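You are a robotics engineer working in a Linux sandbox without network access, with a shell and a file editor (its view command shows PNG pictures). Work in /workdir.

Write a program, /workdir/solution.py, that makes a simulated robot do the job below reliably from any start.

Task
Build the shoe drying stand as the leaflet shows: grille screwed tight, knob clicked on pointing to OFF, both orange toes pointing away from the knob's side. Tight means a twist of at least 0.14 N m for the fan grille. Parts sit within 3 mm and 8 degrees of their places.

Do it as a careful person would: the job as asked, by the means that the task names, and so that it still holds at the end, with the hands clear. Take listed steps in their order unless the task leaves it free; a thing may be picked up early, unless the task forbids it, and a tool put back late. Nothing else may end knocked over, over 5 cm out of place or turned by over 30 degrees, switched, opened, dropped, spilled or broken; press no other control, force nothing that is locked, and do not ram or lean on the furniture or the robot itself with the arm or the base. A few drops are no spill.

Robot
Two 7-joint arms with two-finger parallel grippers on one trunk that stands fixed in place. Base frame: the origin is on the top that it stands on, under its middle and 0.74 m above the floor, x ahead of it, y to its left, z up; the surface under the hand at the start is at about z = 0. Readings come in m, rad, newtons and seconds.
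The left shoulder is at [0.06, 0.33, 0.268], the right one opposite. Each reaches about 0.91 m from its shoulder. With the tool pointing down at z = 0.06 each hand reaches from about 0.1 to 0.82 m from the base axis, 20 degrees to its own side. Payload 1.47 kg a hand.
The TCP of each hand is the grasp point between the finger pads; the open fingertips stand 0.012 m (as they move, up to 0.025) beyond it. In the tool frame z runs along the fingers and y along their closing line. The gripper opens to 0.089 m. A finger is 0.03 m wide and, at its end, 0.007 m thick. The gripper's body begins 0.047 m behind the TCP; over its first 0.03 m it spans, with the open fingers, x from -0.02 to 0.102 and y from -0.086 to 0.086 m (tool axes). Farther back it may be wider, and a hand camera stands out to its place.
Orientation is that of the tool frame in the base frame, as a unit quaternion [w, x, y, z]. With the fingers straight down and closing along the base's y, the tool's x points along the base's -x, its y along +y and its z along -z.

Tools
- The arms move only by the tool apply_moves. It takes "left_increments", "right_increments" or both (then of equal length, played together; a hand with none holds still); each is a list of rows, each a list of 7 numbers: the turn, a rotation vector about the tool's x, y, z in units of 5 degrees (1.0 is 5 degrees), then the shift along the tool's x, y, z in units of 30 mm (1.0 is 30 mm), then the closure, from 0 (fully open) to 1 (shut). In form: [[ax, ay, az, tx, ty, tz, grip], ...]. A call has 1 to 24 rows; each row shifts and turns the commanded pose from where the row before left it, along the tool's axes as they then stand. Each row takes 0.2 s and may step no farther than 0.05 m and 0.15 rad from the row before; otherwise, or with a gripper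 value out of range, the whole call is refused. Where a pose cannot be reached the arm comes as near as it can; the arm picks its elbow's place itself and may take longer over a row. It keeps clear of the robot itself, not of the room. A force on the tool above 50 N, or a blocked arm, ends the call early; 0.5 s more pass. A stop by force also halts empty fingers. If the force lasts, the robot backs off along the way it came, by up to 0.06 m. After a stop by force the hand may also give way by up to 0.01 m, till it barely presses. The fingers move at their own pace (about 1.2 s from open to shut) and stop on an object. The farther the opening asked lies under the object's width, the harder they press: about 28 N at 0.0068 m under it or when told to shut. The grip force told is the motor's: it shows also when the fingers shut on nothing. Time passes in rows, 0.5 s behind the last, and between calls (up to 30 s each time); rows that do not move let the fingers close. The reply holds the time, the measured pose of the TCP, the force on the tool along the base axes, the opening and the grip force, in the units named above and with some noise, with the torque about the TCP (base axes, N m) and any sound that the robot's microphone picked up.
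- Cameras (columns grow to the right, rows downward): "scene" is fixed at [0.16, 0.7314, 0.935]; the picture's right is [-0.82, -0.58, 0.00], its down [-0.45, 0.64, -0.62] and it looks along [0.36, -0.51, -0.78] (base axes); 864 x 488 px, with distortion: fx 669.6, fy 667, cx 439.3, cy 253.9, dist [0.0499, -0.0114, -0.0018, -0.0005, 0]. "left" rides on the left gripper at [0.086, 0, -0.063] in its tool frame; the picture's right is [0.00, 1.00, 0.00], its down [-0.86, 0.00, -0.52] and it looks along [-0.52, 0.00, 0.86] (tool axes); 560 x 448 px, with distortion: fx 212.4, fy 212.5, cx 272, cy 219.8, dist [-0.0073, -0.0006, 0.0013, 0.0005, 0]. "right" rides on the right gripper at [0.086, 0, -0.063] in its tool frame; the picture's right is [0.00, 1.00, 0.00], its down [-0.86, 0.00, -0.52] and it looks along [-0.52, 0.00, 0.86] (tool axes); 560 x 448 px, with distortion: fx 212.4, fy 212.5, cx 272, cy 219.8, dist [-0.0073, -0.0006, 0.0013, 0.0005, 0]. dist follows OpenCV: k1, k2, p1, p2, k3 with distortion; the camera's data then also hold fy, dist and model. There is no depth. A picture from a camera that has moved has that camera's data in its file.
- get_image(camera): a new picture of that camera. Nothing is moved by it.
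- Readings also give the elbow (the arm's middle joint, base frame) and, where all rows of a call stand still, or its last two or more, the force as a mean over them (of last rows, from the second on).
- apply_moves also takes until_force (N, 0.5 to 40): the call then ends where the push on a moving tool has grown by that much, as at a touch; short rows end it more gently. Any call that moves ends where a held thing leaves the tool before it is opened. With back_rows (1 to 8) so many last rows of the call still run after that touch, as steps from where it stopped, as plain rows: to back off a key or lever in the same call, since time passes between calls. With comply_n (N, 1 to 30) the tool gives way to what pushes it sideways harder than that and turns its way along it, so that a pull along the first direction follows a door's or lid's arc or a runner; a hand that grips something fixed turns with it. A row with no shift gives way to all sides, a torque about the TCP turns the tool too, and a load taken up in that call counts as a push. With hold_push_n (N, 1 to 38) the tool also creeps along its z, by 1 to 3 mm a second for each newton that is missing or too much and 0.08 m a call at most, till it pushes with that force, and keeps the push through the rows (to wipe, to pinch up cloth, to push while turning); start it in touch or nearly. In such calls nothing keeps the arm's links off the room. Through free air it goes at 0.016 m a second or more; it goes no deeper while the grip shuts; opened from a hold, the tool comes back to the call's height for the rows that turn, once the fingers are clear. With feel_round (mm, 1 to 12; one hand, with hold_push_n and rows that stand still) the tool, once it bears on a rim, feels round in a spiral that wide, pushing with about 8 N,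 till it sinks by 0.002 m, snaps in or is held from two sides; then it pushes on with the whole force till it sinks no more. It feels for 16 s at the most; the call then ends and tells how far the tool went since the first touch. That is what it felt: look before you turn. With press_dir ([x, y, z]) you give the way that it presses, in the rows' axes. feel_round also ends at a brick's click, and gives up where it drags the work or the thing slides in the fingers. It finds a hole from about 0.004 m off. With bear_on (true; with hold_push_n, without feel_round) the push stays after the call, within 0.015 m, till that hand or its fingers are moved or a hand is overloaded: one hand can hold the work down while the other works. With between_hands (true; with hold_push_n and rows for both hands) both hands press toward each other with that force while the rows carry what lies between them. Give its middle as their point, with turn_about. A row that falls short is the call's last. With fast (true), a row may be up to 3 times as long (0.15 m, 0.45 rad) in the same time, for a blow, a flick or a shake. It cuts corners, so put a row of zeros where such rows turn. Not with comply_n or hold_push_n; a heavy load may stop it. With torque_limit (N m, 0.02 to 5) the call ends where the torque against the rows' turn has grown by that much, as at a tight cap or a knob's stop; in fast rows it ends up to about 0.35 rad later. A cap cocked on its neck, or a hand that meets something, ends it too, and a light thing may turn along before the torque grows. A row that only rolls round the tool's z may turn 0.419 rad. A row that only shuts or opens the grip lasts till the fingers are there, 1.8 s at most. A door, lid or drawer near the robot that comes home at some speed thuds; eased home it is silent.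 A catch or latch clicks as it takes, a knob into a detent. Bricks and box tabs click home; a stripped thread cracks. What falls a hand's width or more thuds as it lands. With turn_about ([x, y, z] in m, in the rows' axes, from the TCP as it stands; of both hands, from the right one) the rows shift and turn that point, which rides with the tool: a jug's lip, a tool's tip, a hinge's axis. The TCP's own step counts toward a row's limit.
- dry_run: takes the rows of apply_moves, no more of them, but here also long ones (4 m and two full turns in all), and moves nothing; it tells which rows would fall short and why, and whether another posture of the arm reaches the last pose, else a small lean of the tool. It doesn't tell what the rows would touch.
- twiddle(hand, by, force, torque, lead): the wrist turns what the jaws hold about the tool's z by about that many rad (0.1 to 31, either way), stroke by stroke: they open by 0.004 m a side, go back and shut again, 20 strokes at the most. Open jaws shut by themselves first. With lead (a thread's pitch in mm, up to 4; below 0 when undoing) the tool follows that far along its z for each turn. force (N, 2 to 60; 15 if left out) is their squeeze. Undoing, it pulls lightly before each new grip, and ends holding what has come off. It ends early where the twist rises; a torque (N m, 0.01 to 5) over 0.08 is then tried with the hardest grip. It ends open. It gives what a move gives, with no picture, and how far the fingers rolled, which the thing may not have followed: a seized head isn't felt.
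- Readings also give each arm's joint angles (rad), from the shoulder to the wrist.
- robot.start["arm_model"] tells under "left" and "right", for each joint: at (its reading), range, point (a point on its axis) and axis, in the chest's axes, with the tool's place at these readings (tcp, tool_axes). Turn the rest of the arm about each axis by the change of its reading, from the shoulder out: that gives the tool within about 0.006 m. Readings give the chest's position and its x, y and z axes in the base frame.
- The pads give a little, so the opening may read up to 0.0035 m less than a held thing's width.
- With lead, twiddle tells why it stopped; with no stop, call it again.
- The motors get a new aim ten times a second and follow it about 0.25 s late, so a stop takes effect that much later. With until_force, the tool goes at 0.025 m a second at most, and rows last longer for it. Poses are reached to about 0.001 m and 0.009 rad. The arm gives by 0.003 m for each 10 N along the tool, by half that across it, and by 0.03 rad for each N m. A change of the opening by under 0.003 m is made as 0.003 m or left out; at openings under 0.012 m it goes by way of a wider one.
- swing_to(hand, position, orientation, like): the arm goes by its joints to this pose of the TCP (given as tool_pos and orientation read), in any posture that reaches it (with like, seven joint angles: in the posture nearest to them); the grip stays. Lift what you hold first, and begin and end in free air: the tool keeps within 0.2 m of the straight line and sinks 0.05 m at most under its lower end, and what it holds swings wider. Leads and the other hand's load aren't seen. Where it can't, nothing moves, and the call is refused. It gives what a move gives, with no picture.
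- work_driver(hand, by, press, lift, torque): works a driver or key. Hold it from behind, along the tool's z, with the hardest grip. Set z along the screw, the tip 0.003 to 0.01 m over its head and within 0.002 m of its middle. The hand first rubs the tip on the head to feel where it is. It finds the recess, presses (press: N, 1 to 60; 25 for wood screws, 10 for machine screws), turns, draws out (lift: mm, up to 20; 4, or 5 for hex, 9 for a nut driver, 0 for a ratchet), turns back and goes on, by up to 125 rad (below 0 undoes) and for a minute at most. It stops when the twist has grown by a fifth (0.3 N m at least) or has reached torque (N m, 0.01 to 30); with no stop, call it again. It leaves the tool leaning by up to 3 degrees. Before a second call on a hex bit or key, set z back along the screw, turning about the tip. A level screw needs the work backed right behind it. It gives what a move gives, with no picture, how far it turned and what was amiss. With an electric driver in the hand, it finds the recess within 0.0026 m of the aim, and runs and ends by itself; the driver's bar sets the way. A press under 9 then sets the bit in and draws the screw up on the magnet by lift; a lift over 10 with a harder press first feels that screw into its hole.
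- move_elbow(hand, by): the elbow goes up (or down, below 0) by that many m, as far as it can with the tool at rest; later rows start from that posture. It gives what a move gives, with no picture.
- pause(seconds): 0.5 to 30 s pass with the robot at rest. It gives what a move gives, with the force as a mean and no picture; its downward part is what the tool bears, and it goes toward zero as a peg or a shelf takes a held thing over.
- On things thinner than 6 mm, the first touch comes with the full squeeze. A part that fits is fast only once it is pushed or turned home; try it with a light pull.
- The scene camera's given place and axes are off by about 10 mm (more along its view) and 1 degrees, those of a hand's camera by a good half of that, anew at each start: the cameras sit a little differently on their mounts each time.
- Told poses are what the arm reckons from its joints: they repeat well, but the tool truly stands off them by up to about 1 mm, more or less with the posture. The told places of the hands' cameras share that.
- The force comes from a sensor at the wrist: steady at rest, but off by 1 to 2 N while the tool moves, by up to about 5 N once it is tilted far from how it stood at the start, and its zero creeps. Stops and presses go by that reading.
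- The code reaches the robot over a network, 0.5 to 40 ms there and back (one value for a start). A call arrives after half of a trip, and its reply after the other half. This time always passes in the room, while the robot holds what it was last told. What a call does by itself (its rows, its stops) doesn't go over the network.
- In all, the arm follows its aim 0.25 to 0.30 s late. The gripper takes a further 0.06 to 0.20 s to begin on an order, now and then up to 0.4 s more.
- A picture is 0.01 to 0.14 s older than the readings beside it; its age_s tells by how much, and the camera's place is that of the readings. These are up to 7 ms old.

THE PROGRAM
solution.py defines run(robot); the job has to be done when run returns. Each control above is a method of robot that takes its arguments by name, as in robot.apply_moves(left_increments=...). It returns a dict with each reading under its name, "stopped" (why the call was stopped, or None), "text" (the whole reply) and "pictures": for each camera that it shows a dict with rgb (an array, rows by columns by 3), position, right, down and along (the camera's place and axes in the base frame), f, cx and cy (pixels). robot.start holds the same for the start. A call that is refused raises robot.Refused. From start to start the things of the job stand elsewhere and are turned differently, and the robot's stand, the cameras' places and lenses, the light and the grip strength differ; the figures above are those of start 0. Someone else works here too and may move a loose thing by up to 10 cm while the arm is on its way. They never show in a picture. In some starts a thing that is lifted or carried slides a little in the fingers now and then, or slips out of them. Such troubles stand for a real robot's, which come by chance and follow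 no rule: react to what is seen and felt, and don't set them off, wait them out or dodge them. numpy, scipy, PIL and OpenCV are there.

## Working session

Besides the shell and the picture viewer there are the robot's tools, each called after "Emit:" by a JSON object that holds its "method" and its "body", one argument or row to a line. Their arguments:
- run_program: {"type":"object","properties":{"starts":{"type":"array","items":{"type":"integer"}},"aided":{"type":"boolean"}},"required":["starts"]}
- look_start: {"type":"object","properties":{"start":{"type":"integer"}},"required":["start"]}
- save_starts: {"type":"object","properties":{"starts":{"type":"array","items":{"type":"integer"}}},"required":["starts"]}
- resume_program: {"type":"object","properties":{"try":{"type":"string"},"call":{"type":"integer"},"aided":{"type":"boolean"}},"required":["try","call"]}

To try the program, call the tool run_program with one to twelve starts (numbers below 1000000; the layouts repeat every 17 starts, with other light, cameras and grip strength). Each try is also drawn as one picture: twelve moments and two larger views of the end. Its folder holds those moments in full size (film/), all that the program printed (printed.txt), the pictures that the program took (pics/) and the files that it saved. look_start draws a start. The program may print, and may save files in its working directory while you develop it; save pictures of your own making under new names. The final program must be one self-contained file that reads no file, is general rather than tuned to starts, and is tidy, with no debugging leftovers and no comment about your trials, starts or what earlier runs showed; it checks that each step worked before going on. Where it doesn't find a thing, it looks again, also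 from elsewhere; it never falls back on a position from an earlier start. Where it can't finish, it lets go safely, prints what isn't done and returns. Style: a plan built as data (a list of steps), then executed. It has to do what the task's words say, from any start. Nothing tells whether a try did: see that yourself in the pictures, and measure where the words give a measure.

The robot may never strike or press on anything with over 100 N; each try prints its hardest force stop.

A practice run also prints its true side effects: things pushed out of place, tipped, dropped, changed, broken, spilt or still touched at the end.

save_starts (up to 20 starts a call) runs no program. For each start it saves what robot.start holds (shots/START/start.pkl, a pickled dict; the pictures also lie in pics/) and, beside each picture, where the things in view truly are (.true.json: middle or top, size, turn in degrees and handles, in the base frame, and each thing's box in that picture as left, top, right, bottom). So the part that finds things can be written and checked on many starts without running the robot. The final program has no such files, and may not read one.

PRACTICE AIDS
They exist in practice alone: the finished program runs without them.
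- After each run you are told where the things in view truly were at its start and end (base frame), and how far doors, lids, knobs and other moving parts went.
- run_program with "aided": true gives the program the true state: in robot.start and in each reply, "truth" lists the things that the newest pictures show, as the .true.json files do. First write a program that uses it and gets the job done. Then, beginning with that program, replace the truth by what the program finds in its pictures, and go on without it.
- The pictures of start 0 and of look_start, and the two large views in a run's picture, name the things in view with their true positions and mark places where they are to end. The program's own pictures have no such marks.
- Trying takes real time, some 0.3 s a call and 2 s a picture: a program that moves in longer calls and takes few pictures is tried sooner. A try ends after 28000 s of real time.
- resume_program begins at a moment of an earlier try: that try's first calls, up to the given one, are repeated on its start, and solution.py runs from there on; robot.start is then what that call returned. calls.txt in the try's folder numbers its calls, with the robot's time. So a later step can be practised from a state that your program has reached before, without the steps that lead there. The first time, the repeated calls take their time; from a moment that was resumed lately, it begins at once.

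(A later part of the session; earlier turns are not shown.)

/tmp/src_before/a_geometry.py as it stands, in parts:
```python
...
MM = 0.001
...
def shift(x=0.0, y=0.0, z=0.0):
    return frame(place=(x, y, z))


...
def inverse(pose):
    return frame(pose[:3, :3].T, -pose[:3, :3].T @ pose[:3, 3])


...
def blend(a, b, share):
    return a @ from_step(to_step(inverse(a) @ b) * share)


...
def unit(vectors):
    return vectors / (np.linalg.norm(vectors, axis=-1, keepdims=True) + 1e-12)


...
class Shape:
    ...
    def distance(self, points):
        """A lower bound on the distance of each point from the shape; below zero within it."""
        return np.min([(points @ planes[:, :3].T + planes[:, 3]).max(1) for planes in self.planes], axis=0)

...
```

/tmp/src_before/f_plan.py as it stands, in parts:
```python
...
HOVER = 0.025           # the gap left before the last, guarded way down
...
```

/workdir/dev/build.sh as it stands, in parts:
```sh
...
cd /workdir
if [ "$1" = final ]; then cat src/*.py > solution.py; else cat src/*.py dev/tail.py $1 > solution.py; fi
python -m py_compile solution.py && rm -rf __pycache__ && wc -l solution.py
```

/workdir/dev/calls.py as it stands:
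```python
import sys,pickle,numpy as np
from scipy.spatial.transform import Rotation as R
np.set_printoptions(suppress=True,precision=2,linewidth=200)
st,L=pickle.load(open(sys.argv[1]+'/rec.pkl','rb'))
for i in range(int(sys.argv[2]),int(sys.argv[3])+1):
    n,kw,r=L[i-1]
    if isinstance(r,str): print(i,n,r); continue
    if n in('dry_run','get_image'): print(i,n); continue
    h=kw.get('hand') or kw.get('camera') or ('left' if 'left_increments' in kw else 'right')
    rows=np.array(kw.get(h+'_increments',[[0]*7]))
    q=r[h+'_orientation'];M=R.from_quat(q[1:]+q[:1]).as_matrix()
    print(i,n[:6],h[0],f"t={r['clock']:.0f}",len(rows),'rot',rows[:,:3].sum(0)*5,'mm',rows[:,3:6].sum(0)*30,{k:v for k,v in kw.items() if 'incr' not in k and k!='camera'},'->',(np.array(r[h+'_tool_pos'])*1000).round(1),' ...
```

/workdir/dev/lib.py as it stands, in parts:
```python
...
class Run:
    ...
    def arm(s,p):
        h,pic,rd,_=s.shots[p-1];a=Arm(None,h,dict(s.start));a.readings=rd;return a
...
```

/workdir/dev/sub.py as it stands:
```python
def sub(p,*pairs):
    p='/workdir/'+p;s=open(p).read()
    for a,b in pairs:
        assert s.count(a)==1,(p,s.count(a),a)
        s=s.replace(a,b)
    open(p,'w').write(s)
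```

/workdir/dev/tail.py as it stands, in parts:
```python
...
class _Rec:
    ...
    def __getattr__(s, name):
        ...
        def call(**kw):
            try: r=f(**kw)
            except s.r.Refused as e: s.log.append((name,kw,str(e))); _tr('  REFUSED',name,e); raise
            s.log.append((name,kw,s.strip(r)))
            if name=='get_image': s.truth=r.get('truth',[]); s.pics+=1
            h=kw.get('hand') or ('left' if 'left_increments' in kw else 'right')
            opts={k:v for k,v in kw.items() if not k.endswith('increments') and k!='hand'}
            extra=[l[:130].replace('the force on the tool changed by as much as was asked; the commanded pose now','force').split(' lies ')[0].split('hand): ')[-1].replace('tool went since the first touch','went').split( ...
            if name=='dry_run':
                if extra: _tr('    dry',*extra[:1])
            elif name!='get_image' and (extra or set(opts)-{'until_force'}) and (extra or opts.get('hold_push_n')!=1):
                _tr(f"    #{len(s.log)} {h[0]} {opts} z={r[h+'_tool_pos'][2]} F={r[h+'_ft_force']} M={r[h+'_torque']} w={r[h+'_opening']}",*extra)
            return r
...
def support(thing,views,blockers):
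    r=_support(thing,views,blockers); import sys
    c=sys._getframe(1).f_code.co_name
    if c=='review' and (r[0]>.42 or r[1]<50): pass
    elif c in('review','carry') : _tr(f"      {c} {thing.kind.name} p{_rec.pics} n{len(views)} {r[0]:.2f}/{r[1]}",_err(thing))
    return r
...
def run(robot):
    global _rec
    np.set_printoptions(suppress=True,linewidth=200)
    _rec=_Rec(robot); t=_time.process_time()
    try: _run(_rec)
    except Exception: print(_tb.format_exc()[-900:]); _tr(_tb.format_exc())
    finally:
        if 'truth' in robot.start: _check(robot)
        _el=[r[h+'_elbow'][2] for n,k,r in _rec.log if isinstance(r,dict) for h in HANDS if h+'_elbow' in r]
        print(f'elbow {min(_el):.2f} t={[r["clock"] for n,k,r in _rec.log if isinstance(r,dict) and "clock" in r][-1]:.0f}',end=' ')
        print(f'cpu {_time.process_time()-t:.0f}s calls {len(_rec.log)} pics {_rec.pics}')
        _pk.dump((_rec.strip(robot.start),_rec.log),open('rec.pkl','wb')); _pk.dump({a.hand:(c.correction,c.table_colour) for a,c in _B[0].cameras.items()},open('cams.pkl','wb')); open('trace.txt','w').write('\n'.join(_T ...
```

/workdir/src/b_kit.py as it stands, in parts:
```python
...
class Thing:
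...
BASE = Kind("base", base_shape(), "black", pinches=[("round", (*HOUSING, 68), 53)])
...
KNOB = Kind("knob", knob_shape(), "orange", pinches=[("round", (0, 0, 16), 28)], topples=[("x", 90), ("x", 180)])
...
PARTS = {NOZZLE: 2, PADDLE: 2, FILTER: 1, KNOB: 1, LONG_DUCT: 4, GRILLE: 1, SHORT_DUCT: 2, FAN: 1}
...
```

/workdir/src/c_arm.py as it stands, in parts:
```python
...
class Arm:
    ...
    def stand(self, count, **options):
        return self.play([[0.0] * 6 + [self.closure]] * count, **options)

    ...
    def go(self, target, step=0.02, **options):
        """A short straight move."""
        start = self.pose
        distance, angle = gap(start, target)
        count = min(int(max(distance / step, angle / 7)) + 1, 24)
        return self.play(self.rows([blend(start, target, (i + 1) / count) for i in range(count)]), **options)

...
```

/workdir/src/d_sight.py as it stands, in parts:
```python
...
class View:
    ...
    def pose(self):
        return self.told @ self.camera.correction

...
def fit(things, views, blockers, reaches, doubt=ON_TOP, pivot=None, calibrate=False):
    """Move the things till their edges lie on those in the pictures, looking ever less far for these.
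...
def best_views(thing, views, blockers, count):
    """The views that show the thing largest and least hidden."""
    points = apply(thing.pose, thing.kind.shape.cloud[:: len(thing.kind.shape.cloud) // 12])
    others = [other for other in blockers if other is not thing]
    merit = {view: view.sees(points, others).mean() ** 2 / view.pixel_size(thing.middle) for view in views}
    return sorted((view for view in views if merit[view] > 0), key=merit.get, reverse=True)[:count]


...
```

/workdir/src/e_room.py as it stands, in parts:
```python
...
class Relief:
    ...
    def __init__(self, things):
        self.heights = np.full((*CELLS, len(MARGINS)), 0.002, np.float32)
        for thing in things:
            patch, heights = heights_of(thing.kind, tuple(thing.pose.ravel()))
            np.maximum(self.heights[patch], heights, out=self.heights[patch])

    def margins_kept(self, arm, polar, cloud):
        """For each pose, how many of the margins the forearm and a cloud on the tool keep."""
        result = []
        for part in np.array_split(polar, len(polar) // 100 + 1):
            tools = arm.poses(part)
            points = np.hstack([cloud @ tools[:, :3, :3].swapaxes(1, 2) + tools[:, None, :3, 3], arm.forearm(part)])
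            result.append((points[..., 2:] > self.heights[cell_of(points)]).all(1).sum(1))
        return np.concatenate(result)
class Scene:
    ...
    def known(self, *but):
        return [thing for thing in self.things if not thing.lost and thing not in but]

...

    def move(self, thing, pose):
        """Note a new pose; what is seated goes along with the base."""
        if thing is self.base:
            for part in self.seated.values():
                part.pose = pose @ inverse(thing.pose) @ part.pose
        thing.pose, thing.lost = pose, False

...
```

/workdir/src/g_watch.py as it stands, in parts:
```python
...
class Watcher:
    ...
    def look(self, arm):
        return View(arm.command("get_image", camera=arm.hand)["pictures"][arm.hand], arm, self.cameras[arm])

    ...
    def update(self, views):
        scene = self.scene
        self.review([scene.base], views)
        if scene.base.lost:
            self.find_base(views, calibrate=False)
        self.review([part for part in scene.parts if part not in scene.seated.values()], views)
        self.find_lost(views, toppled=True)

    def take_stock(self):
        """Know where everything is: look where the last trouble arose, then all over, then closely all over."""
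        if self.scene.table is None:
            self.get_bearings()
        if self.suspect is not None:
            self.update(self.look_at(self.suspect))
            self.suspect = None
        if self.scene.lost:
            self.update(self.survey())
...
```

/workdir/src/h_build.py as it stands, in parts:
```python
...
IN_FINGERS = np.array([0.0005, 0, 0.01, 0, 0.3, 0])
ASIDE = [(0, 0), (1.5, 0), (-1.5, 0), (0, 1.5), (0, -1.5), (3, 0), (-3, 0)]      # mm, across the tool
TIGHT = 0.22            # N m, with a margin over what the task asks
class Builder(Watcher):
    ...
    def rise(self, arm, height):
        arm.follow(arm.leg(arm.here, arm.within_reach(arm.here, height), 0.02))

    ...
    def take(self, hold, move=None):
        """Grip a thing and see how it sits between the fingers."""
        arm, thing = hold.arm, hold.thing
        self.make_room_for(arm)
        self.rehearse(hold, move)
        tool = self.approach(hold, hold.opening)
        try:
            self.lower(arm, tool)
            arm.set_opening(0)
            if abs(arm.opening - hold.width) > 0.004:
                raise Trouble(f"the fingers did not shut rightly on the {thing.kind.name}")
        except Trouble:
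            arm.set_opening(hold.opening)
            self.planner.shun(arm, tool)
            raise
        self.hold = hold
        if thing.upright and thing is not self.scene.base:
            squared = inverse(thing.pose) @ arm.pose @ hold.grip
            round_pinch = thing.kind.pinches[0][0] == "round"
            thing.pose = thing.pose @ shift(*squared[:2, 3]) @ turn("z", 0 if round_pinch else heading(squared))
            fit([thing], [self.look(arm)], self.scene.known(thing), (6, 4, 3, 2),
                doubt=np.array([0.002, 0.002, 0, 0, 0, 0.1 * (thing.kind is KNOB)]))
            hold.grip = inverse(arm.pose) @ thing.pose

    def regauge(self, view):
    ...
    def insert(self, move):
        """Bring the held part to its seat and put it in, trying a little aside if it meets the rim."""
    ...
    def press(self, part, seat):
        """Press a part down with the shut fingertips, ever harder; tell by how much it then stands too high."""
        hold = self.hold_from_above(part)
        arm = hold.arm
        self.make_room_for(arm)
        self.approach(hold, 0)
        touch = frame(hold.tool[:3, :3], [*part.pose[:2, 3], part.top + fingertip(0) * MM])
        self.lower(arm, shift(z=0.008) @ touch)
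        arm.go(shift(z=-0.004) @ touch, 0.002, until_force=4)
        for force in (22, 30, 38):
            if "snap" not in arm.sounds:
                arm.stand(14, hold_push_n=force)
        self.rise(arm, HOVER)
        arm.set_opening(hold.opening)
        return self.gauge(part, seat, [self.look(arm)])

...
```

```bash
cd /workdir && grep -n "" runs/018_start1/trace.txt | sed -n '/TAKE.*nozzle/,$p' | grep -v "hold_push\|until_force\|SWING\|position\|->" | awk -F: '$1>130' | cut -c1-170 | head -120
```

```text
134:      review nozzle p99 n5 0.17/310 err=[  5.1 -23.9   0.2] yaw=-117.8 tilt=59
135:TAKE #501 t=805.6 paddle right [ 0.59  4.38  0.07 -0.   -0.   65.24] cost 0.0
136:    held p101 w=0.0161 err=[ 0.4 -0.8 -0. ] yaw=-0.4 tilt=0 grip [-0.4  0.3 72. ]
137:  SETDOWN [  0.39  51.86   0.07  -0.     0.   -12.23]
138:    #514 r {} z=0.191 F=[0.0, 0.4, 0.1] M=[-0.05, 0.0, -0.01] w=0.0 heard: thud the held thing left the tool
139:!!! TROUBLE #514 p101 the right arm stopped in row 4 (right hand): the held thing left the tool
140:LOOK AT [ 0.34 -0.2   0.19]
141:      review nozzle p105 n4 0.39/238 err=[-5.7 -9.9 14.4] yaw=-178.1 tilt=59
142:      review paddle p105 n2 0.00/121 err=[156.8 146.9  26. ] yaw=21.8 tilt=99
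143:TAKE #524 t=845.5 paddle right [  0.44 -12.09   0.03 -10.52 -17.01 148.26] cost 2.1
144:    held p106 w=0.0507 err=[0.5 0.1 0.2] yaw=-0.6 tilt=99 grip [-45.8   0.   25.1]
145:  SETDOWN [  0.47  56.16   0.05  27.2  -74.7   20.01]
146:    regauge p107 sup=0.54 SLID [ 0.1 -0.  -1.2  0.   0.2  0. ] err=[-0.8 -0.6 -0.6] yaw=0.5 tilt=0
148:    #542 r {} z=0.0638 F=[0.2, 0.2, 0.7] M=[-0.11, 0.03, 0.02] w=0.0637 the right forearm leant on something, up to 4 N hardest press of base, trunk or arm so far: 37
149:    #543 r {} z=0.16 F=[0.2, 0.1, 0.6] M=[-0.1, 0.02, 0.01] w=0.0637 hardest press of base, trunk or arm so far: 37 N stops so far: 1
150:      review paddle p108 n1 0.17/81 err=[  3.1 -15.8  -0. ] yaw=24.0 tilt=0
151:!!! TROUBLE #544 p108 the paddle is not where it was
152:LOOK AT [0.33 0.08 0.04]
153:    #545 r {} z=0.3794 F=[0.1, 0.0, 0.2] M=[-0.04, 0.0, 0.01] w=0.0637 hardest press of base, trunk or arm so far: 37 N stops so far: 1
154:    #546 r {} z=0.3793 F=[0.6, 0.1, 0.3] M=[-0.04, 0.09, -0.01] w=0.0637 hardest press of base, trunk or arm so far: 37 N stops so far: 1
158:    #548 r {} z=0.3816 F=[-0.1, 0.5, 0.9] M=[-0.09, -0.01, -0.01] w=0.0637 hardest press of base, trunk or arm so far: 37 N stops so far: 1
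159:    #549 r {} z=0.3598 F=[-0.1, 0.7, 0.7] M=[-0.11, -0.01, 0.0] w=0.0637 hardest press of base, trunk or arm so far: 37 N stops so far: 1
160:    #550 l {} z=0.3594 F=[-0.3, -0.5, -0.3] M=[0.04, -0.05, 0.0] w=0.0759 hardest press of base, trunk or arm so far: 37 N stops so far: 1
161:    #551 l {} z=0.2003 F=[0.3, 0.3, 0.0] M=[-0.05, 0.04, 0.0] w=0.0759 hardest press of base, trunk or arm so far: 37 N stops so far: 1
162:    #553 l {} z=0.1995 F=[-0.1, -0.2, -0.3] M=[0.01, -0.03, -0.01] w=0.0759 hardest press of base, trunk or arm so far: 37 N stops so far: 1
163:    #555 l {} z=0.2003 F=[-0.2, -0.2, -0.5] M=[0.02, -0.05, 0.0] w=0.0759 hardest press of base, trunk or arm so far: 37 N stops so far: 1
164:    #557 l {} z=0.2004 F=[-0.1, -0.4, -0.3] M=[0.04, -0.04, 0.0] w=0.0759 hardest press of base, trunk or arm so far: 37 N stops so far: 1
165:      review nozzle p112 n4 0.29/304 err=[-4.3 -9.3 14.4] yaw=-177.9 tilt=59
166:      review paddle p112 n4 0.12/351 err=[  2.1 -15.6  -0. ] yaw=26.3 tilt=0
167:TAKE #558 t=906.0 paddle left [  0.36 -42.33   0.07  -0.    -0.     0.01] cost 0.0
168:    #561 l {} z=0.2002 F=[-0.2, -0.4, -0.3] M=[0.05, -0.04, 0.0] w=0.0759 hardest press of base, trunk or arm so far: 37 N stops so far: 1
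169:    #562 l {} z=0.13 F=[-0.1, 0.0, -0.4] M=[-0.01, -0.03, 0.0] w=0.0759 hardest press of base, trunk or arm so far: 37 N stops so far: 1
170:    #563 l {} z=0.1297 F=[-0.3, 0.0, -0.1] M=[-0.02, -0.05, 0.0] w=0.0299 hardest press of base, trunk or arm so far: 37 N stops so far: 1
172:    #566 l {} z=0.0721 F=[-0.1, -0.5, -0.3] M=[0.06, 0.0, 0.0] w=0.0161 hardest press of base, trunk or arm so far: 37 N stops so far: 1
173:    held p114 w=0.0161 err=[ 0.1 -0.5 -0. ] yaw=-0.1 tilt=0 grip [-0.5  0.2 72.1]
174:  SETDOWN [  0.37 -43.82   0.07  -0.19   0.17   1.5 ]
175:    #568 l {} z=0.0919 F=[-0.1, -0.1, -0.7] M=[0.01, -0.03, -0.01] w=0.0161 hardest press of base, trunk or arm so far: 37 N stops so far: 1
176:    #569 l {} z=0.1903 F=[0.0, -0.1, -1.0] M=[0.0, -0.02, -0.01] w=0.0161 hardest press of base, trunk or arm so far: 37 N stops so far: 1
177:    #570 l {} z=0.1894 F=[0.2, -0.1, -0.6] M=[0.0, 0.03, -0.01] w=0.0161 hardest press of base, trunk or arm so far: 37 N stops so far: 1
178:    #571 l {} z=0.1075 F=[0.0, -0.3, -0.8] M=[0.04, -0.01, 0.0] w=0.0161 hardest press of base, trunk or arm so far: 37 N stops so far: 1
179:    regauge p115 sup=0.78  err=[-0.3 -0.2 -0.6] yaw=0.3 tilt=0
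182:    #575 l {} z=0.0721 F=[0.0, -0.2, -0.2] M=[0.01, -0.01, 0.0] w=0.0299 hardest press of base, trunk or arm so far: 37 N stops so far: 1
183:    #576 l {} z=0.1302 F=[0.0, 0.0, -0.5] M=[-0.01, 0.0, 0.0] w=0.0299 hardest press of base, trunk or arm so far: 37 N stops so far: 1
184:TAKE #577 t=933.5 paddle left [  0.37 -43.77   0.07  -0.    -0.     1.6 ] cost 0.0
185:    #580 l {} z=0.1428 F=[-0.4, 0.3, -0.4] M=[-0.05, -0.06, -0.01] w=0.0299 hardest press of base, trunk or arm so far: 37 N stops so far: 1
186:    #581 l {} z=0.1294 F=[-0.2, -0.2, -0.2] M=[0.01, -0.04, -0.01] w=0.0299 hardest press of base, trunk or arm so far: 37 N stops so far: 1
187:    #582 l {} z=0.1295 F=[-0.4, -0.3, -0.4] M=[0.04, -0.07, -0.01] w=0.0299 hardest press of base, trunk or arm so far: 37 N stops so far: 1
189:    #585 l {} z=0.0717 F=[-0.1, -0.2, 0.1] M=[0.02, -0.02, 0.0] w=0.0161 hardest press of base, trunk or arm so far: 37 N stops so far: 1
190:    held p118 w=0.0161 err=[-0.  -0.8 -0. ] yaw=-0.2 tilt=0 grip [ 0.   0.2 71.7]
191:  SETDOWN [  0.37 -43.83   0.07  -0.19   0.17   1.66]
192:    #587 l {} z=0.0922 F=[-0.8, -0.3, -0.6] M=[0.03, -0.12, -0.01] w=0.0161 hardest press of base, trunk or arm so far: 37 N stops so far: 1
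193:    #588 l {} z=0.1889 F=[-0.7, -0.1, -0.6] M=[0.01, -0.1, -0.01] w=0.0161 hardest press of base, trunk or arm so far: 37 N stops so far: 1
194:    #589 l {} z=0.1074 F=[0.0, -0.2, -0.1] M=[0.02, -0.02, 0.0] w=0.0161 hardest press of base, trunk or arm so far: 37 N stops so far: 1
195:    regauge p119 sup=0.78  err=[-0.4 -0.  -0.3] yaw=-0.1 tilt=0
198:    #593 l {} z=0.0716 F=[-0.2, 0.1, -0.4] M=[-0.03, -0.04, 0.0] w=0.0299 hardest press of base, trunk or arm so far: 37 N stops so far: 1
199:    #594 l {} z=0.1295 F=[0.0, 0.0, -0.3] M=[0.0, -0.02, -0.02] w=0.0299 hardest press of base, trunk or arm so far: 37 N stops so far: 1
200:TAKE #595 t=950.4 paddle left [  0.37 -43.93   0.07  -0.    -0.     1.61] cost 0.0
201:    #598 l {} z=0.1437 F=[-0.2, -0.1, -0.3] M=[0.01, -0.04, -0.01] w=0.0299 hardest press of base, trunk or arm so far: 37 N stops so far: 1
202:    #599 l {} z=0.1422 F=[-0.1, -0.3, -0.3] M=[0.03, -0.03, 0.0] w=0.0299 hardest press of base, trunk or arm so far: 37 N stops so far: 1
203:    #600 l {} z=0.1297 F=[-0.1, -0.1, -0.5] M=[0.0, -0.03, -0.01] w=0.0299 hardest press of base, trunk or arm so far: 37 N stops so far: 1
204:    #601 l {} z=0.1298 F=[-0.2, 0.1, -0.5] M=[-0.02, -0.04, -0.01] w=0.0299 hardest press of base, trunk or arm so far: 37 N stops so far: 1
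206:    #604 l {} z=0.0722 F=[0.2, -0.6, -0.4] M=[0.08, 0.02, 0.0] w=0.0161 hardest press of base, trunk or arm so far: 37 N stops so far: 1
207:    held p122 w=0.0161 err=[ 0.2 -0.5 -0. ] yaw=-0.2 tilt=0 grip [ 0.3  0.4 72.2]
208:  SETDOWN [  0.37 -43.84   0.07  -0.    -0.     1.53]
209:    #606 l {} z=0.092 F=[0.0, -0.1, -0.7] M=[0.0, -0.01, -0.01] w=0.0161 hardest press of base, trunk or arm so far: 37 N stops so far: 1
210:    #607 l {} z=0.1905 F=[0.1, -0.1, -0.8] M=[0.01, 0.01, 0.0] w=0.0161 hardest press of base, trunk or arm so far: 37 N stops so far: 1
211:    #608 l {} z=0.1071 F=[-0.1, -0.2, -0.6] M=[0.01, -0.01, -0.01] w=0.0161 hardest press of base, trunk or arm so far: 37 N stops so far: 1
212:    regauge p123 sup=0.83  err=[-0.  -1.2 -0.1] yaw=-0.2 tilt=0
215:    #612 l {} z=0.0721 F=[-0.1, -0.2, -0.2] M=[0.02, -0.01, -0.01] w=0.0299 hardest press of base, trunk or arm so far: 37 N stops so far: 1
216:    #613 l {} z=0.1305 F=[-0.3, -0.2, -0.5] M=[0.03, -0.05, -0.01] w=0.0299 hardest press of base, trunk or arm so far: 37 N stops so far: 1
217:TAKE #614 t=968.5 paddle left [  0.37 -43.79   0.07  -0.    -0.     1.16] cost 0.0
218:    #617 l {} z=0.1421 F=[-0.1, 0.1, -0.5] M=[-0.03, -0.02, -0.01] w=0.0299 hardest press of base, trunk or arm so far: 37 N stops so far: 1
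219:    #618 l {} z=0.1422 F=[-0.4, 0.0, -0.3] M=[-0.01, -0.07, -0.01] w=0.0299 hardest press of base, trunk or arm so far: 37 N stops so far: 1
220:    #619 l {} z=0.1306 F=[0.1, 0.1, -0.2] M=[-0.02, 0.0, -0.01] w=0.0299 hardest press of base, trunk or arm so far: 37 N stops so far: 1
221:    #620 l {} z=0.1307 F=[0.1, 0.1, -0.1] M=[-0.03, 0.01, -0.01] w=0.0299 hardest press of base, trunk or arm so far: 37 N stops so far: 1
223:    #623 l {} z=0.0711 F=[-0.1, -0.2, 0.0] M=[0.0, -0.02, -0.01] w=0.0161 hardest press of base, trunk or arm so far: 37 N stops so far: 1
224:    held p126 w=0.0161 err=[-0.3 -0.2 -0. ] yaw=-0.2 tilt=0 grip [ 0.1  0.5 71.1]
225:  SETDOWN [  0.37 -43.83   0.07   0.04  -0.11   1.19]
226:    #625 l {} z=0.091 F=[-0.3, 0.1, -0.4] M=[-0.02, -0.06, -0.01] w=0.0161 hardest press of base, trunk or arm so far: 37 N stops so far: 1
227:    #626 l {} z=0.19 F=[-0.1, 0.1, -0.7] M=[-0.03, -0.03, -0.02] w=0.0161 hardest press of base, trunk or arm so far: 37 N stops so far: 1
228:    #627 l {} z=0.1051 F=[0.2, 0.2, -0.8] M=[-0.04, 0.03, -0.01] w=0.0161 hardest press of base, trunk or arm so far: 37 N stops so far: 1
229:    regauge p127 sup=0.83  err=[ 0.2  0.  -0. ] yaw=0.4 tilt=0
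232:    #631 l {} z=0.0711 F=[0.1, 0.1, -0.1] M=[-0.03, 0.0, -0.01] w=0.0299 hardest press of base, trunk or arm so far: 37 N stops so far: 1
233:    #632 l {} z=0.1302 F=[-0.1, 0.2, -0.5] M=[-0.05, -0.02, -0.01] w=0.0299 hardest press of base, trunk or arm so far: 37 N stops so far: 1
234:TAKE #633 t=986.5 paddle left [  0.37 -43.84   0.07  -0.    -0.     0.91] cost 0.0
235:    #636 l {} z=0.1421 F=[0.1, -0.1, -0.1] M=[0.01, 0.01, -0.01] w=0.0299 hardest press of base, trunk or arm so far: 37 N stops so far: 1
236:    #637 l {} z=0.1431 F=[0.1, 0.0, -0.1] M=[-0.01, 0.0, -0.01] w=0.0299 hardest press of base, trunk or arm so far: 37 N stops so far: 1
237:    #638 l {} z=0.1292 F=[-0.1, 0.3, -0.1] M=[-0.06, -0.02, 0.0] w=0.0299 hardest press of base, trunk or arm so far: 37 N stops so far: 1
238:    #639 l {} z=0.1293 F=[0.0, 0.4, -0.2] M=[-0.07, -0.01, -0.01] w=0.0299 hardest press of base, trunk or arm so far: 37 N stops so far: 1
240:    #642 l {} z=0.0716 F=[-0.2, 0.0, -0.3] M=[-0.03, -0.02, 0.0] w=0.0161 hardest press of base, trunk or arm so far: 37 N stops so far: 1
241:    held p130 w=0.0161 err=[ 0.2  0.1 -0. ] yaw=0.4 tilt=0 grip [-0.7  0.2 71.6]
242:  SETDOWN [  0.37 -43.85   0.07  -0.11  -0.04   0.92]
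243:    #644 l {} z=0.0916 F=[-0.1, 0.2, -1.0] M=[-0.03, -0.02, -0.01] w=0.0161 hardest press of base, trunk or arm so far: 37 N stops so far: 1
244:    #645 l {} z=0.1898 F=[-0.3, -0.4, -0.1] M=[0.04, -0.05, -0.01] w=0.0161 hardest press of base, trunk or arm so far: 37 N stops so far: 1
245:    #646 l {} z=0.1065 F=[0.0, -0.1, -0.5] M=[0.01, -0.02, -0.01] w=0.0161 hardest press of base, trunk or arm so far: 37 N stops so far: 1
246:    regauge p131 sup=0.65  err=[-0.2 -0.7 -0.1] yaw=0.3 tilt=0
249:    #650 l {} z=0.0716 F=[0.2, 0.1, -0.5] M=[-0.03, 0.02, 0.0] w=0.0299 hardest press of base, trunk or arm so far: 37 N stops so far: 1
250:    #651 l {} z=0.1307 F=[0.2, 0.1, -0.4] M=[-0.03, 0.01, -0.01] w=0.0299 hardest press of base, trunk or arm so far: 37 N stops so far: 1
251:TAKE #652 t=1003.9 paddle left [  0.37 -43.93   0.07  -0.    -0.     1.2 ] cost 0.0
252:    #655 l {} z=0.1421 F=[0.2, -0.2, 0.0] M=[0.02, 0.03, -0.01] w=0.0299 hardest press of base, trunk or arm so far: 37 N stops so far: 1
253:    #656 l {} z=0.1295 F=[-0.5, 0.2, -0.1] M=[-0.05, -0.07, 0.0] w=0.0299 hardest press of base, trunk or arm so far: 37 N stops so far: 1
254:    #657 l {} z=0.1295 F=[-0.5, 0.0, 0.0] M=[-0.02, -0.09, 0.0] w=0.0299 hardest press of base, trunk or arm so far: 37 N stops so far: 1
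256:    #660 l {} z=0.0722 F=[0.0, -0.1, -0.2] M=[0.0, 0.0, 0.0] w=0.0161 hardest press of base, trunk or arm so far: 37 N stops so far: 1
257:    held p134 w=0.0161 err=[-0.  -0.3  0. ] yaw=-0.3 tilt=0 grip [-0.8  0.2 72.2]
258:  SETDOWN [  0.37 -43.82   0.07  -0.23  -0.34   1.08]
259:    #662 l {} z=0.092 F=[0.2, 0.2, -0.3] M=[-0.05, 0.01, -0.01] w=0.0161 hardest press of base, trunk or arm so far: 37 N stops so far: 1
260:    #663 l {} z=0.1908 F=[-0.1, -0.1, -0.3] M=[0.01, -0.03, -0.01] w=0.0161 hardest press of base, trunk or arm so far: 37 N stops so far: 1
261:    #664 l {} z=0.1905 F=[-0.2, 0.0, -0.8] M=[-0.01, -0.04, -0.01] w=0.0161 hardest press of base, trunk or arm so far: 37 N stops so far: 1
262:    #665 l {} z=0.1061 F=[-0.4, -0.2, -0.4] M=[0.01, -0.05, -0.01] w=0.0161 hardest press of base, trunk or arm so far: 37 N stops so far: 1
263:    regauge p135 sup=0.77  err=[-0.5 -0.6 -0.1] yaw=0.2 tilt=0
266:    #669 l {} z=0.0723 F=[-0.1, -0.1, -0.1] M=[-0.01, -0.03, 0.0] w=0.0299 hardest press of base, trunk or arm so far: 37 N stops so far: 1
267:    #670 l {} z=0.1302 F=[-0.2, 0.3, -0.6] M=[-0.06, -0.03, 0.0] w=0.0299 hardest press of base, trunk or arm so far: 37 N stops so far: 1
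268:TAKE #671 t=1021.4 paddle left [  0.37 -43.82   0.07  -0.    -0.     0.91] cost 0.0
269:    #674 l {} z=0.143 F=[-0.2, 0.0, -0.4] M=[-0.01, -0.03, -0.01] w=0.0299 hardest press of base, trunk or arm so far: 37 N stops so far: 1
270:    #675 l {} z=0.1431 F=[0.0, 0.0, -0.4] M=[-0.01, -0.01, -0.01] w=0.0299 hardest press of base, trunk or arm so far: 37 N stops so far: 1
271:    #676 l {} z=0.1295 F=[-0.4, 0.1, -0.1] M=[-0.04, -0.06, 0.0] w=0.0299 hardest press of base, trunk or arm so far: 37 N stops so far: 1
272:    #677 l {} z=0.1295 F=[-0.4, 0.1, -0.2] M=[-0.03, -0.06, -0.01] w=0.0299 hardest press of base, trunk or arm so far: 37 N stops so far: 1
274:    #680 l {} z=0.0717 F=[-0.1, 0.1, -0.5] M=[-0.04, -0.01, 0.0] w=0.0161 hardest press of base, trunk or arm so far: 37 N stops so far: 1
275:    held p138 w=0.0161 err=[ 0.1 -1.  -0. ] yaw=0.2 tilt=0 grip [-0.3  0.3 71.7]
276:  SETDOWN [  0.37 -43.83   0.07  -0.11  -0.04   0.91]
```

View /workdir/runs/018_start1/film.png

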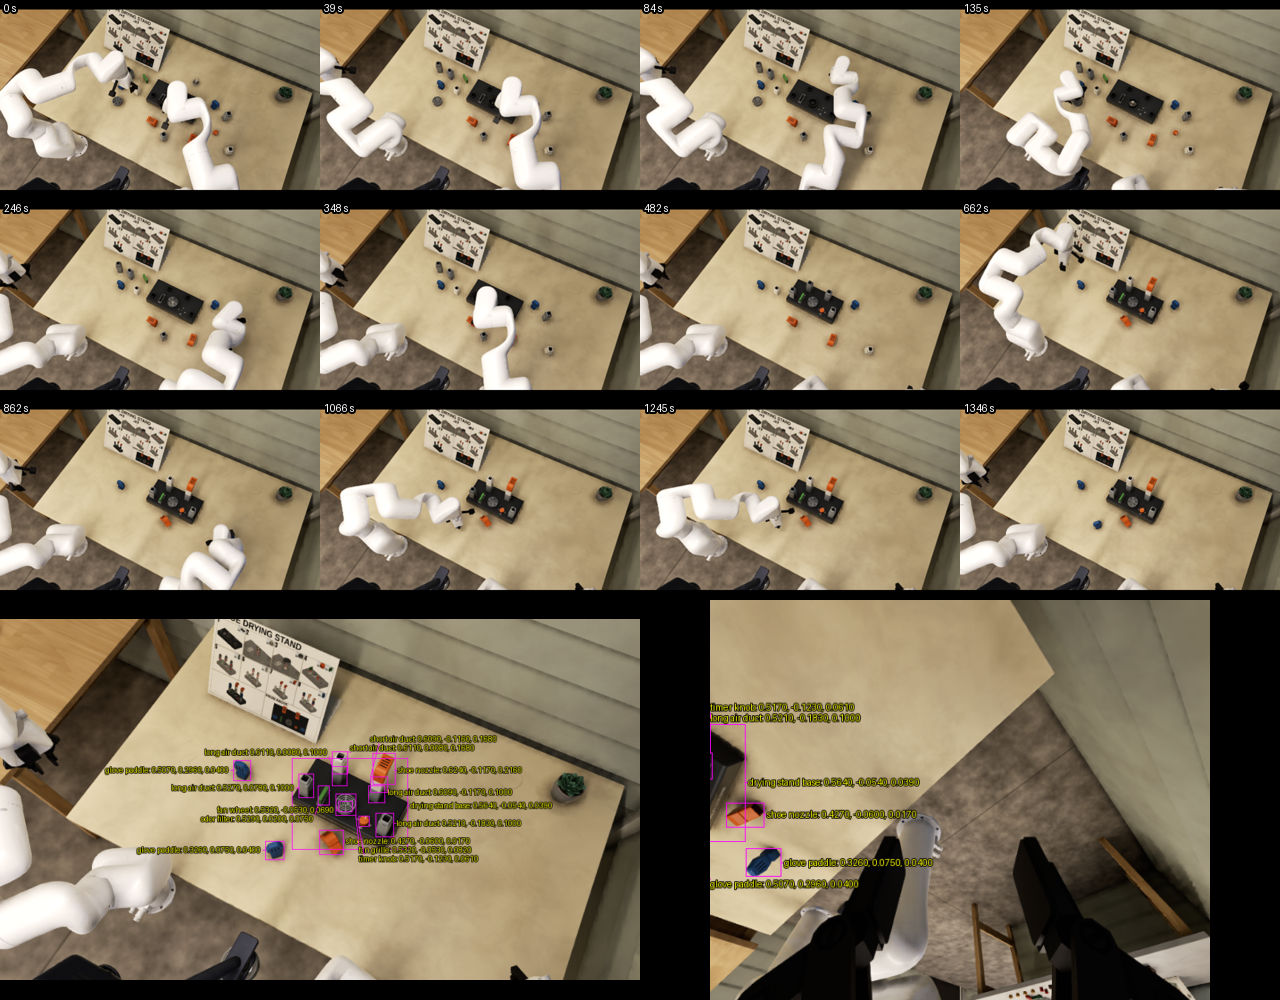

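```bash
cd /workdir && python - <<'E'
import sys;sys.path.insert(0,'dev')
from sub import sub
sub('dev/tail.py',("'left joints','right joints','every row'))]","'left joints','right joints','every row','hardest press','stops so far'))]"),
("opts={k:v for k,v in kw.items() if not k.endswith('increments') and k!='hand'}","opts={k:v for k,v in kw.items() if not k.endswith('increments') and k not in('hand','position','orientation','like')}"),
("        _el=[r[h","        for l in [l for n,k,r in _rec.log if isinstance(r,dict) for l in r['text'].split('\\n') if 'hardest press' in l][-1:]: print(l)\n        _el=[r[h"))
E
sed -n '98,133p' runs/018_start1/trace.txt | grep -v "hold_push\|SWING\|position\|->" | cut -c1-170; sed -n '147p' runs/018_start1/trace.txt | cut -c1-400;  python dev/calls.py runs/018_start1 534 543 e | cut -c1-220
```

```text
    #358 l {'until_force': 6} z=0.206 F=[-0.4, -0.2, 0.6] M=[0.02, -0.03, 0.01] w=0.0341 force
    gauge short duct p66 1.0 sup=0.83 err=[ 0.3 -0.9  0.9] yaw=-0.3 tilt=0
TAKE #369 t=573.0 nozzle right [ 0.33 13.91  0.05 -0.    0.   -9.3 ] cost 0.0
    held p68 w=0.0341 err=[-1.3 -0.9  0.1] yaw=0.1 tilt=0 grip [-3.7  0.9 50.9]
  INSERT nozzle [  0.59  21.06   0.24  -0.21   0.09 -21.81] home z=0.2379
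    regauge p69 sup=0.69  err=[-0.6 -1.2  0.3] yaw=0.3 tilt=0
    #387 r {'until_force': 6} z=0.2537 F=[-0.2, 0.1, 0.7] M=[-0.01, 0.0, 0.01] w=0.0341 force
    #393 r {'until_force': 6} z=0.2538 F=[0.0, -0.2, 1.0] M=[0.01, 0.05, 0.0] w=0.0341 force
    gauge nozzle p70 1.3 sup=0.82 err=[ 0.1 -0.1  1.4] yaw=0.0 tilt=0
TAKE #404 t=623.6 nozzle right [ 0.46 45.23  0.05 -0.   -0.   45.22] cost 0.0
      review nozzle p71 n1 0.03/296 err=[-42.4  66.9  12.1] yaw=28.8 tilt=59
!!! TROUBLE #410 p71 the nozzle is not where it was
LOOK AT [0.38 0.01 0.03]
      review nozzle p75 n4 0.01/752 err=[-43.   67.3  12.1] yaw=31.6 tilt=59
TAKE #421 t=652.0 nozzle left [  0.46  55.41   0.03  16.69  24.93 -33.81] cost 1.5
      review nozzle p76 n1 0.07/316 err=[-124.1  762.4    0.2] yaw=-130.1 tilt=59
!!! TROUBLE #428 p76 the nozzle is not where it was
LOOK AT [0.3  0.7  0.02]
      review nozzle p80 n4 0.06/387 err=[-124.1  763.7    0.2] yaw=-130.3 tilt=59
TAKE #437 t=681.9 nozzle left [  0.55 -50.16   0.03  19.91  -1.9  -95.45] cost 1.4
    dry left hand would fall short: row 13, 14 (row 13: joint 5 at its end (1 is at the shoulder); short by 0.025 m and 0.0 rad; another p
!!! TROUBLE #439 p80 the left arm would be in the robot's own way
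TAKE #439 t=681.9 nozzle left [  0.55 -50.16   0.03  19.91  -1.9  -95.45] cost 1.5
      review nozzle p81 n1 0.12/291 err=[  6.  -22.2   0.2] yaw=-112.0 tilt=59
!!! TROUBLE #446 p81 the nozzle is not where it was
LOOK AT [ 0.43 -0.09  0.02]
      review nozzle p85 n4 0.14/386 err=[  4.8 -23.6   0.2] yaw=-117.0 tilt=59
SURVEY
    #541 r {'until_force': 6} z=0.0638 F=[0.5, 0.2, 0.6] M=[-0.14, 0.03, 0.05] w=0.0507 the right forearm leant on something, up to 41 N hardest press of base, trunk or arm so far: 37 N stops so far: 1 the arm was blocked
534 apply_ r t=865 2 rot [-0.  0.  0.] mm [ -6.8   -0.03 -18.81] {} -> [ 488.1 -420.4   48.5] z [ 14.  -13.5] yaw -43.7 F [-0.2, 0.2, -0.1] w 0.0507 elb [ 0.16 -0.34  0.55] 
535 apply_ r t=866 3 rot [-0.  0. -0.] mm [ -40.53   -0.16 -112.03] {} -> [ 488.1 -420.6  167.3] z [ 13.9 -13.5] yaw -43.7 F [0.5, 0.1, -0.1] w 0.0507 elb [ 0.06 -0.35  0.56] 
536 apply_ r t=867 3 rot [-0.04 -0.1   0.01] mm [ 69.93 -46.03 -25.53] {} -> [ 402.5 -402.4  167.3] z [ 14.3 -13.5] yaw -43.8 F [0.1, 0.4, 0.3] w 0.0507 elb [-0.04 -0.36  0.55] 
537 apply_ r t=872 19 rot [-27.3   63.45  94.3 ] mm [321.99 -21.38  67.84] {} -> [281.2   0.1 167.8] z [13.6 54.7] yaw -104.6 F [0.1, 0.0, 0.2] w 0.0507 elb [ 0.29 -0.49  0.36] 
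538 apply_ r t=873 2 rot [ 0.1  -0.09 -0.13] mm [12.   24.55 65.79] {} -> [321.3  57.8 167. ] z [13.6 54.7] yaw -104.2 F [0.1, -0.2, 0.2] w 0.0507 elb [ 0.32 -0.44  0.35] 
539 apply_ r t=875 3 rot [ 0.17 -0.03 -0.08] mm [-80.76  -0.5   16.2 ] {} -> [321.6  59.5  85.6] z [13.2 54.8] yaw -103.1 F [-0.1, 0.2, 0.5] w 0.0507 elb [ 0.34 -0.44  0.27] 
540 get_image
541 apply_ r t=877 3 rot [-0.33 -0.3   0.14] mm [-27.71  -0.43   5.76] {'until_force': 6} -> [321.2  60.6  63.8] z [13.6 54.7] yaw -101.6 F [0.5, 0.2, 0.6] w 0.0507 elb [ 0.34 -0.43  0.25] stopped in row 3 (right hand):
542 apply_ r t=878 1 rot [0. 0. 0.] mm [0. 0. 0.] {} -> [321.2  60.7  63.8] z [13.6 54.7] yaw -101.6 F [0.2, 0.2, 0.7] w 0.0637 elb [ 0.34 -0.43  0.25] 
543 apply_ r t=881 5 rot [ 0. -0. -0.] mm [ 95.23   0.7  -17.7 ] {} -> [320.9  60.8 160. ] z [13.6 54.7] yaw -101.6 F [0.2, 0.1, 0.6] w 0.0637 elb [ 0.33 -0.44  0.35] 
```

```bash
cd /workdir && python - <<'E'
import sys;sys.path.insert(0,'dev')
from sub import sub
sub('src/e_room.py',
('''    def move(self, thing, pose):''','''    def assembly(self):
        """The base and what is seated on it, each just where it belongs."""
        return [Thing(BASE, self.base.pose)] + [
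            Thing(seat.kind, seat.pose(self.base) @ shift(z=0 if seat in self.fastened else seat.proud * MM))
            for seat in self.seated]

    def move(self, thing, pose):'''))
sub('src/g_watch.py',
('''        for thing in things:
            others, trial = self.scene.known(thing), Thing(thing.kind, thing.pose)
            shown = best_views(trial, views, others, 5)
            if shown:
                fit([trial], shown, others, (7, 5, 3, 2))
                share, count = support(trial, shown, others)
                if count > 50 and share > (0.45 if thing.lost else 0.3):
                    self.scene.move(thing, trial.pose)
                elif count > 50:
                    thing.lost = True
''','''        scene = self.scene
        for thing in things:
            if thing is scene.base:
                body, others = scene.assembly(), scene.known(thing, *scene.seated.values())
            else:
                body, others = [Thing(thing.kind, thing.pose)], scene.known(thing)
            shown = best_views(body[0], views, others, 5)
            if shown:
                fit(body, shown, body + others, (7, 5, 3, 2), pivot=shift(*thing.middle))
                shares, counts = np.transpose([support(piece, shown, body + others) for piece in body])
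                if counts.sum() > 50 and shares @ counts / counts.sum() > (0.45 if thing.lost else 0.3):
                    scene.move(thing, body[0].pose)
                elif counts.sum() > 50:
                    thing.lost = True
'''))
sub('src/h_build.py',
('''            fit([thing], [self.look(arm)], self.scene.known(thing), (6, 4, 3, 2),
                doubt=np.array([0.002, 0.002, 0, 0, 0, 0.1 * (thing.kind is KNOB)]))
            hold.grip = inverse(arm.pose) @ thing.pose
''','''            expected = thing.pose
            fit([thing], [self.look(arm)], self.scene.known(thing), (5, 3, 2),
                doubt=np.array([0.002, 0.002, 0, 0, 0, 0.1 * (thing.kind is KNOB)]))
            thing.pose = blend(expected, thing.pose, 0.5)
            hold.grip = inverse(arm.pose) @ thing.pose
'''),
('''                arm.stand(14, hold_push_n=force)
        self.rise(arm, HOVER)
''','''                arm.stand(14, hold_push_n=force, comply_n=4)
        arm.go(shift(z=2 * HOVER) @ arm.pose)
'''),
("ASIDE = [(0, 0), (1.5, 0), (-1.5, 0), (0, 1.5), (0, -1.5), (3, 0), (-3, 0)]      # mm, across the tool",
 "ASIDE = [(0, 0), (-1.5, 0), (1.5, 0), (0, 1.5), (0, -1.5), (-3, 0), (3, 0)]      # mm, across the tool"))
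sub('dev/tail.py',("    c=sys._getframe(1).f_code.co_name\n    if c=='review' and (r[0]>.42 or r[1]<50): pass","    c=sys._getframe(1).f_code.co_name; c=sys._getframe(2).f_code.co_name if c=='<listcomp>' else c\n    if c=='review' and (r[0]>.36 or r[1]<50 or thing.pose[2,3]>.04): pass"))
E
python - <<'E'
exec(open('/workdir/dev/lib.py').read())
# stable rests from the hull
rng=np.random.default_rng(0)
for k in PARTS:
    P=np.vstack(k.shape.solids);S=rng.uniform(P.min(0),P.max(0),(60000,3));c=S[k.shape.distance(S)<0].mean(0)
    H=ConvexHull(P);out={}
    for n in np.unique(H.equations.round(3),axis=0):
        on=P[abs(P@n[:3]+n[3])<4e-4]
        a=unit(np.cross(n[:3],[.3,.5,.8]));b=np.cross(n[:3],a);q=np.c_[on@a,on@b]
        try: m=-(ConvexHull(q).equations@[c@a,c@b,1]).max()
        except: continue
        if m>0.0015: out[(round(np.degrees(np.arccos(np.clip(-n[2],-1,1)))),round(np.degrees(np.arctan2(n[1],n[0]))/10)*10)]=(round(m*1000,1),round(-(c@n[:3]+n[3])*1000,1))
    print(k.name,'com',c*1000,{a:b for a,b in out.items() if k.period==360 and k is not KNOB or 0<=a[1]<=90 or a[0] in(0,180)})
E
cat dev/t_plan.py; sed -n 1,200p runs/018_start5/trace.txt | grep -B6 -A5 "base is not where" | cut -c1-150
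```

```text
nozzle com [ 0.08  7.07 32.14] {(90, 180): (np.float64(21.6), np.float64(17.0)), (90, -180): (np.float64(21.8), np.float64(16.9)), (128, -90): (np.float64(4.3), np.float64(26.5)), (180, -90): (np.float64(12.9), np.float64(25.9)), (0, 0): (np.float64(10.1), np.float64(32.1)), (59, 90): (np.float64(13.0), np.float64(25.7)), (90, 0): (np.float64(21.6), np.float64(16.9))}
paddle com [-0.1  -0.06 34.68] {(0, 0): (np.float64(16.9), np.float64(34.7)), (180, 0): (np.float64(6.3), np.float64(45.3)), (80, 0): (np.float64(8.3), np.float64(22.9))}
filter com [-0.01  0.05 22.94] {(0, 0): (np.float64(6.0), np.float64(22.9)), (180, 180): (np.float64(4.5), np.float64(23.1)), (90, 90): (np.float64(5.0), np.float64(25.0)), (90, 0): (np.float64(21.6), np.float64(6.0))}
knob com [ 0.03 -0.02  8.99] {(0, 0): (np.float64(13.9), np.float64(9.0)), (180, 0): (np.float64(12.8), np.float64(9.0))}
long duct com [-0.01  0.01 45.19] {(0, 0): (np.float64(17.1), np.float64(45.2)), (180, -180): (np.float64(11.6), np.float64(51.8)), (90, 90): (np.float64(12.1), np.float64(17.0)), (90, 0): (np.float64(12.1), np.float64(17.0))}
grille com [ 0.11 -0.01 11.15] {(0, 0): (np.float64(29.8), np.float64(11.1)), (180, 180): (np.float64(29.8), np.float64(10.9)), (90, 80): (np.float64(2.8), np.float64(30.0)), (90, 70): (np.float64(2.9), np.float64(30.0)), (90, 60): (np.float64(2.9), np.float64(30.0)), (90, 50): (np.float64(2.9), np.float64(29.9)), (90, 40): (np.float64(2.9), np.float64(29.9)), (90, 30): (np.float64(2.9), np.float64(29.9)), (90, 20): (np.float64(2.9), np.float64(29.9)), (90, 10): (np.float64(2.9), np.float64(29.9))}
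short duct com [ 0.01 -0.01 32.94] {(0, 0): (np.float64(17.1), np.float64(32.9)), (180, -180): (np.float64(11.6), np.float64(39.1)), (90, 90): (np.float64(12.1), np.float64(17.0)), (90, 0): (np.float64(12.1), np.float64(17.0))}
fan wheel com [-0.01  0.    9.43] {(0, 0): (np.float64(21.8), np.float64(9.4)), (180, 0): (np.float64(7.1), np.float64(24.6)), (123, 80): (np.float64(5.1), np.float64(18.9)), (98, 80): (np.float64(1.9), np.float64(20.7)), (123, 70): (np.float64(5.1), np.float64(18.9)), (98, 70): (np.float64(1.9), np.float64(20.7)), (123, 60): (np.float64(5.1), np.float64(18.9)), (98, 60): (np.float64(1.9), np.float64(20.7)), (123, 50): (np.float64(5.1), np.float64(18.9)), (98, 50): (np.float64(1.9), np.float64(20.8)), (123, 40): (np.float64(5.1), np.float64(18.9)), (123, 30): (np.float64(5.1), np.float64(18.9)), (98, 40): (np.float64(1.9), np.float64(20.8)), (123, 20): (np.float64(5.1), np.float64(18.9)), (123, 10): (np.float64(5.1), np.float64(18.9)), (98, 30): (np.float64(1.9), np.float64(20.8)), (98, 20): (np.float64(1.9), np.float64(20.8)), (98, 10): (np.float64(1.9), np.float64(20.8))}
exec(open('/workdir/dev/lib.py').read())
room=pickle.load(open('dev/room.pkl','rb'))
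class R: pass
class Fake(Builder):
    def take(s,h,m=None): s.h=h
    def note(s,tag,m):
        a=m.hold.arm;p=a.polar(m.hold.tool);q=a.polar(m.tool)
        s.log.append(f"{tag} {m.hold.thing.kind.name:10s} {a.hand[0]} {m.hold.cost:.1f}/{m.cost:.1f} from {p.round(2)} to {q.round(2)} open {m.hold.opening:.3f}");s.costs.append(m.cost if tag=='mount' else 0)
    def set_down(s,m): s.note('RESTAGE',m);m.hold.thing.pose=m.goal
    def insert(s,m): s.note('mount',m);m.hold.thing.pose=m.goal;s.scene.seated[m.seat]=m.hold.thing
    def drag(s,m): s.note('DRAG',m);s.scene.move(s.scene.base,m.goal)
def setup(s):
    T=true_things(s);r=R();r.start=start_of(s);b=Fake(r);sc=b.scene;b.log=[];b.costs=[]
    sc.base=T[0];sc.parts=T[1:];sc.leaflet=Thing(LEAFLET,room[s]['leaflet']);sc.table=room[s]['mask'];return b
if __name__=='__main__':
  for s in [int(a) for a in sys.argv[1:]] or range(17,34):
    b=setup(s);t=time.time()
    try:
        for st in PLAN:
            if st.action in(Builder.draw_base_near,Builder.lay_out,Builder.mount): st.action(b,*st.seats)
    except Trouble as e: print('TROUBLE',e)
    print('== layout',s-17,f'{time.time()-t:.1f}s',len(b.scene.seated),'max mount cost',round(max(b.costs+[0]),1))
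    for l in b.log:
        if len(sys.argv)>1 or not l.startswith('mount'): print('  ',l)
SURVEY
TAKE #38 t=60.3 base left [  0.56 -28.49   0.08  -0.     0.    -1.51] cost 0.0
      review base p15 n1 0.04/639 err=[-14.4  69.   -0. ] yaw=0.0 tilt=0
!!! TROUBLE #45 p15 the base is not where it was
LOOK AT [0.59 0.06 0.04]
      review base p19 n4 0.03/2499 err=[-13.   68.8  -0. ] yaw=0.5 tilt=0
TAKE #54 t=100.7 long duct left [  0.72 -20.68   0.08  -4.54  -8.91 -27.01] cost 0.3
    held p21 w=0.0339 err=[-1.5  0.1  0.4] yaw=-0.1 tilt=0 grip [-12.    0.5  80.8]
  SETDOWN [  0.33 -43.66   0.08  -0.76  -9.89  -4.03]
```

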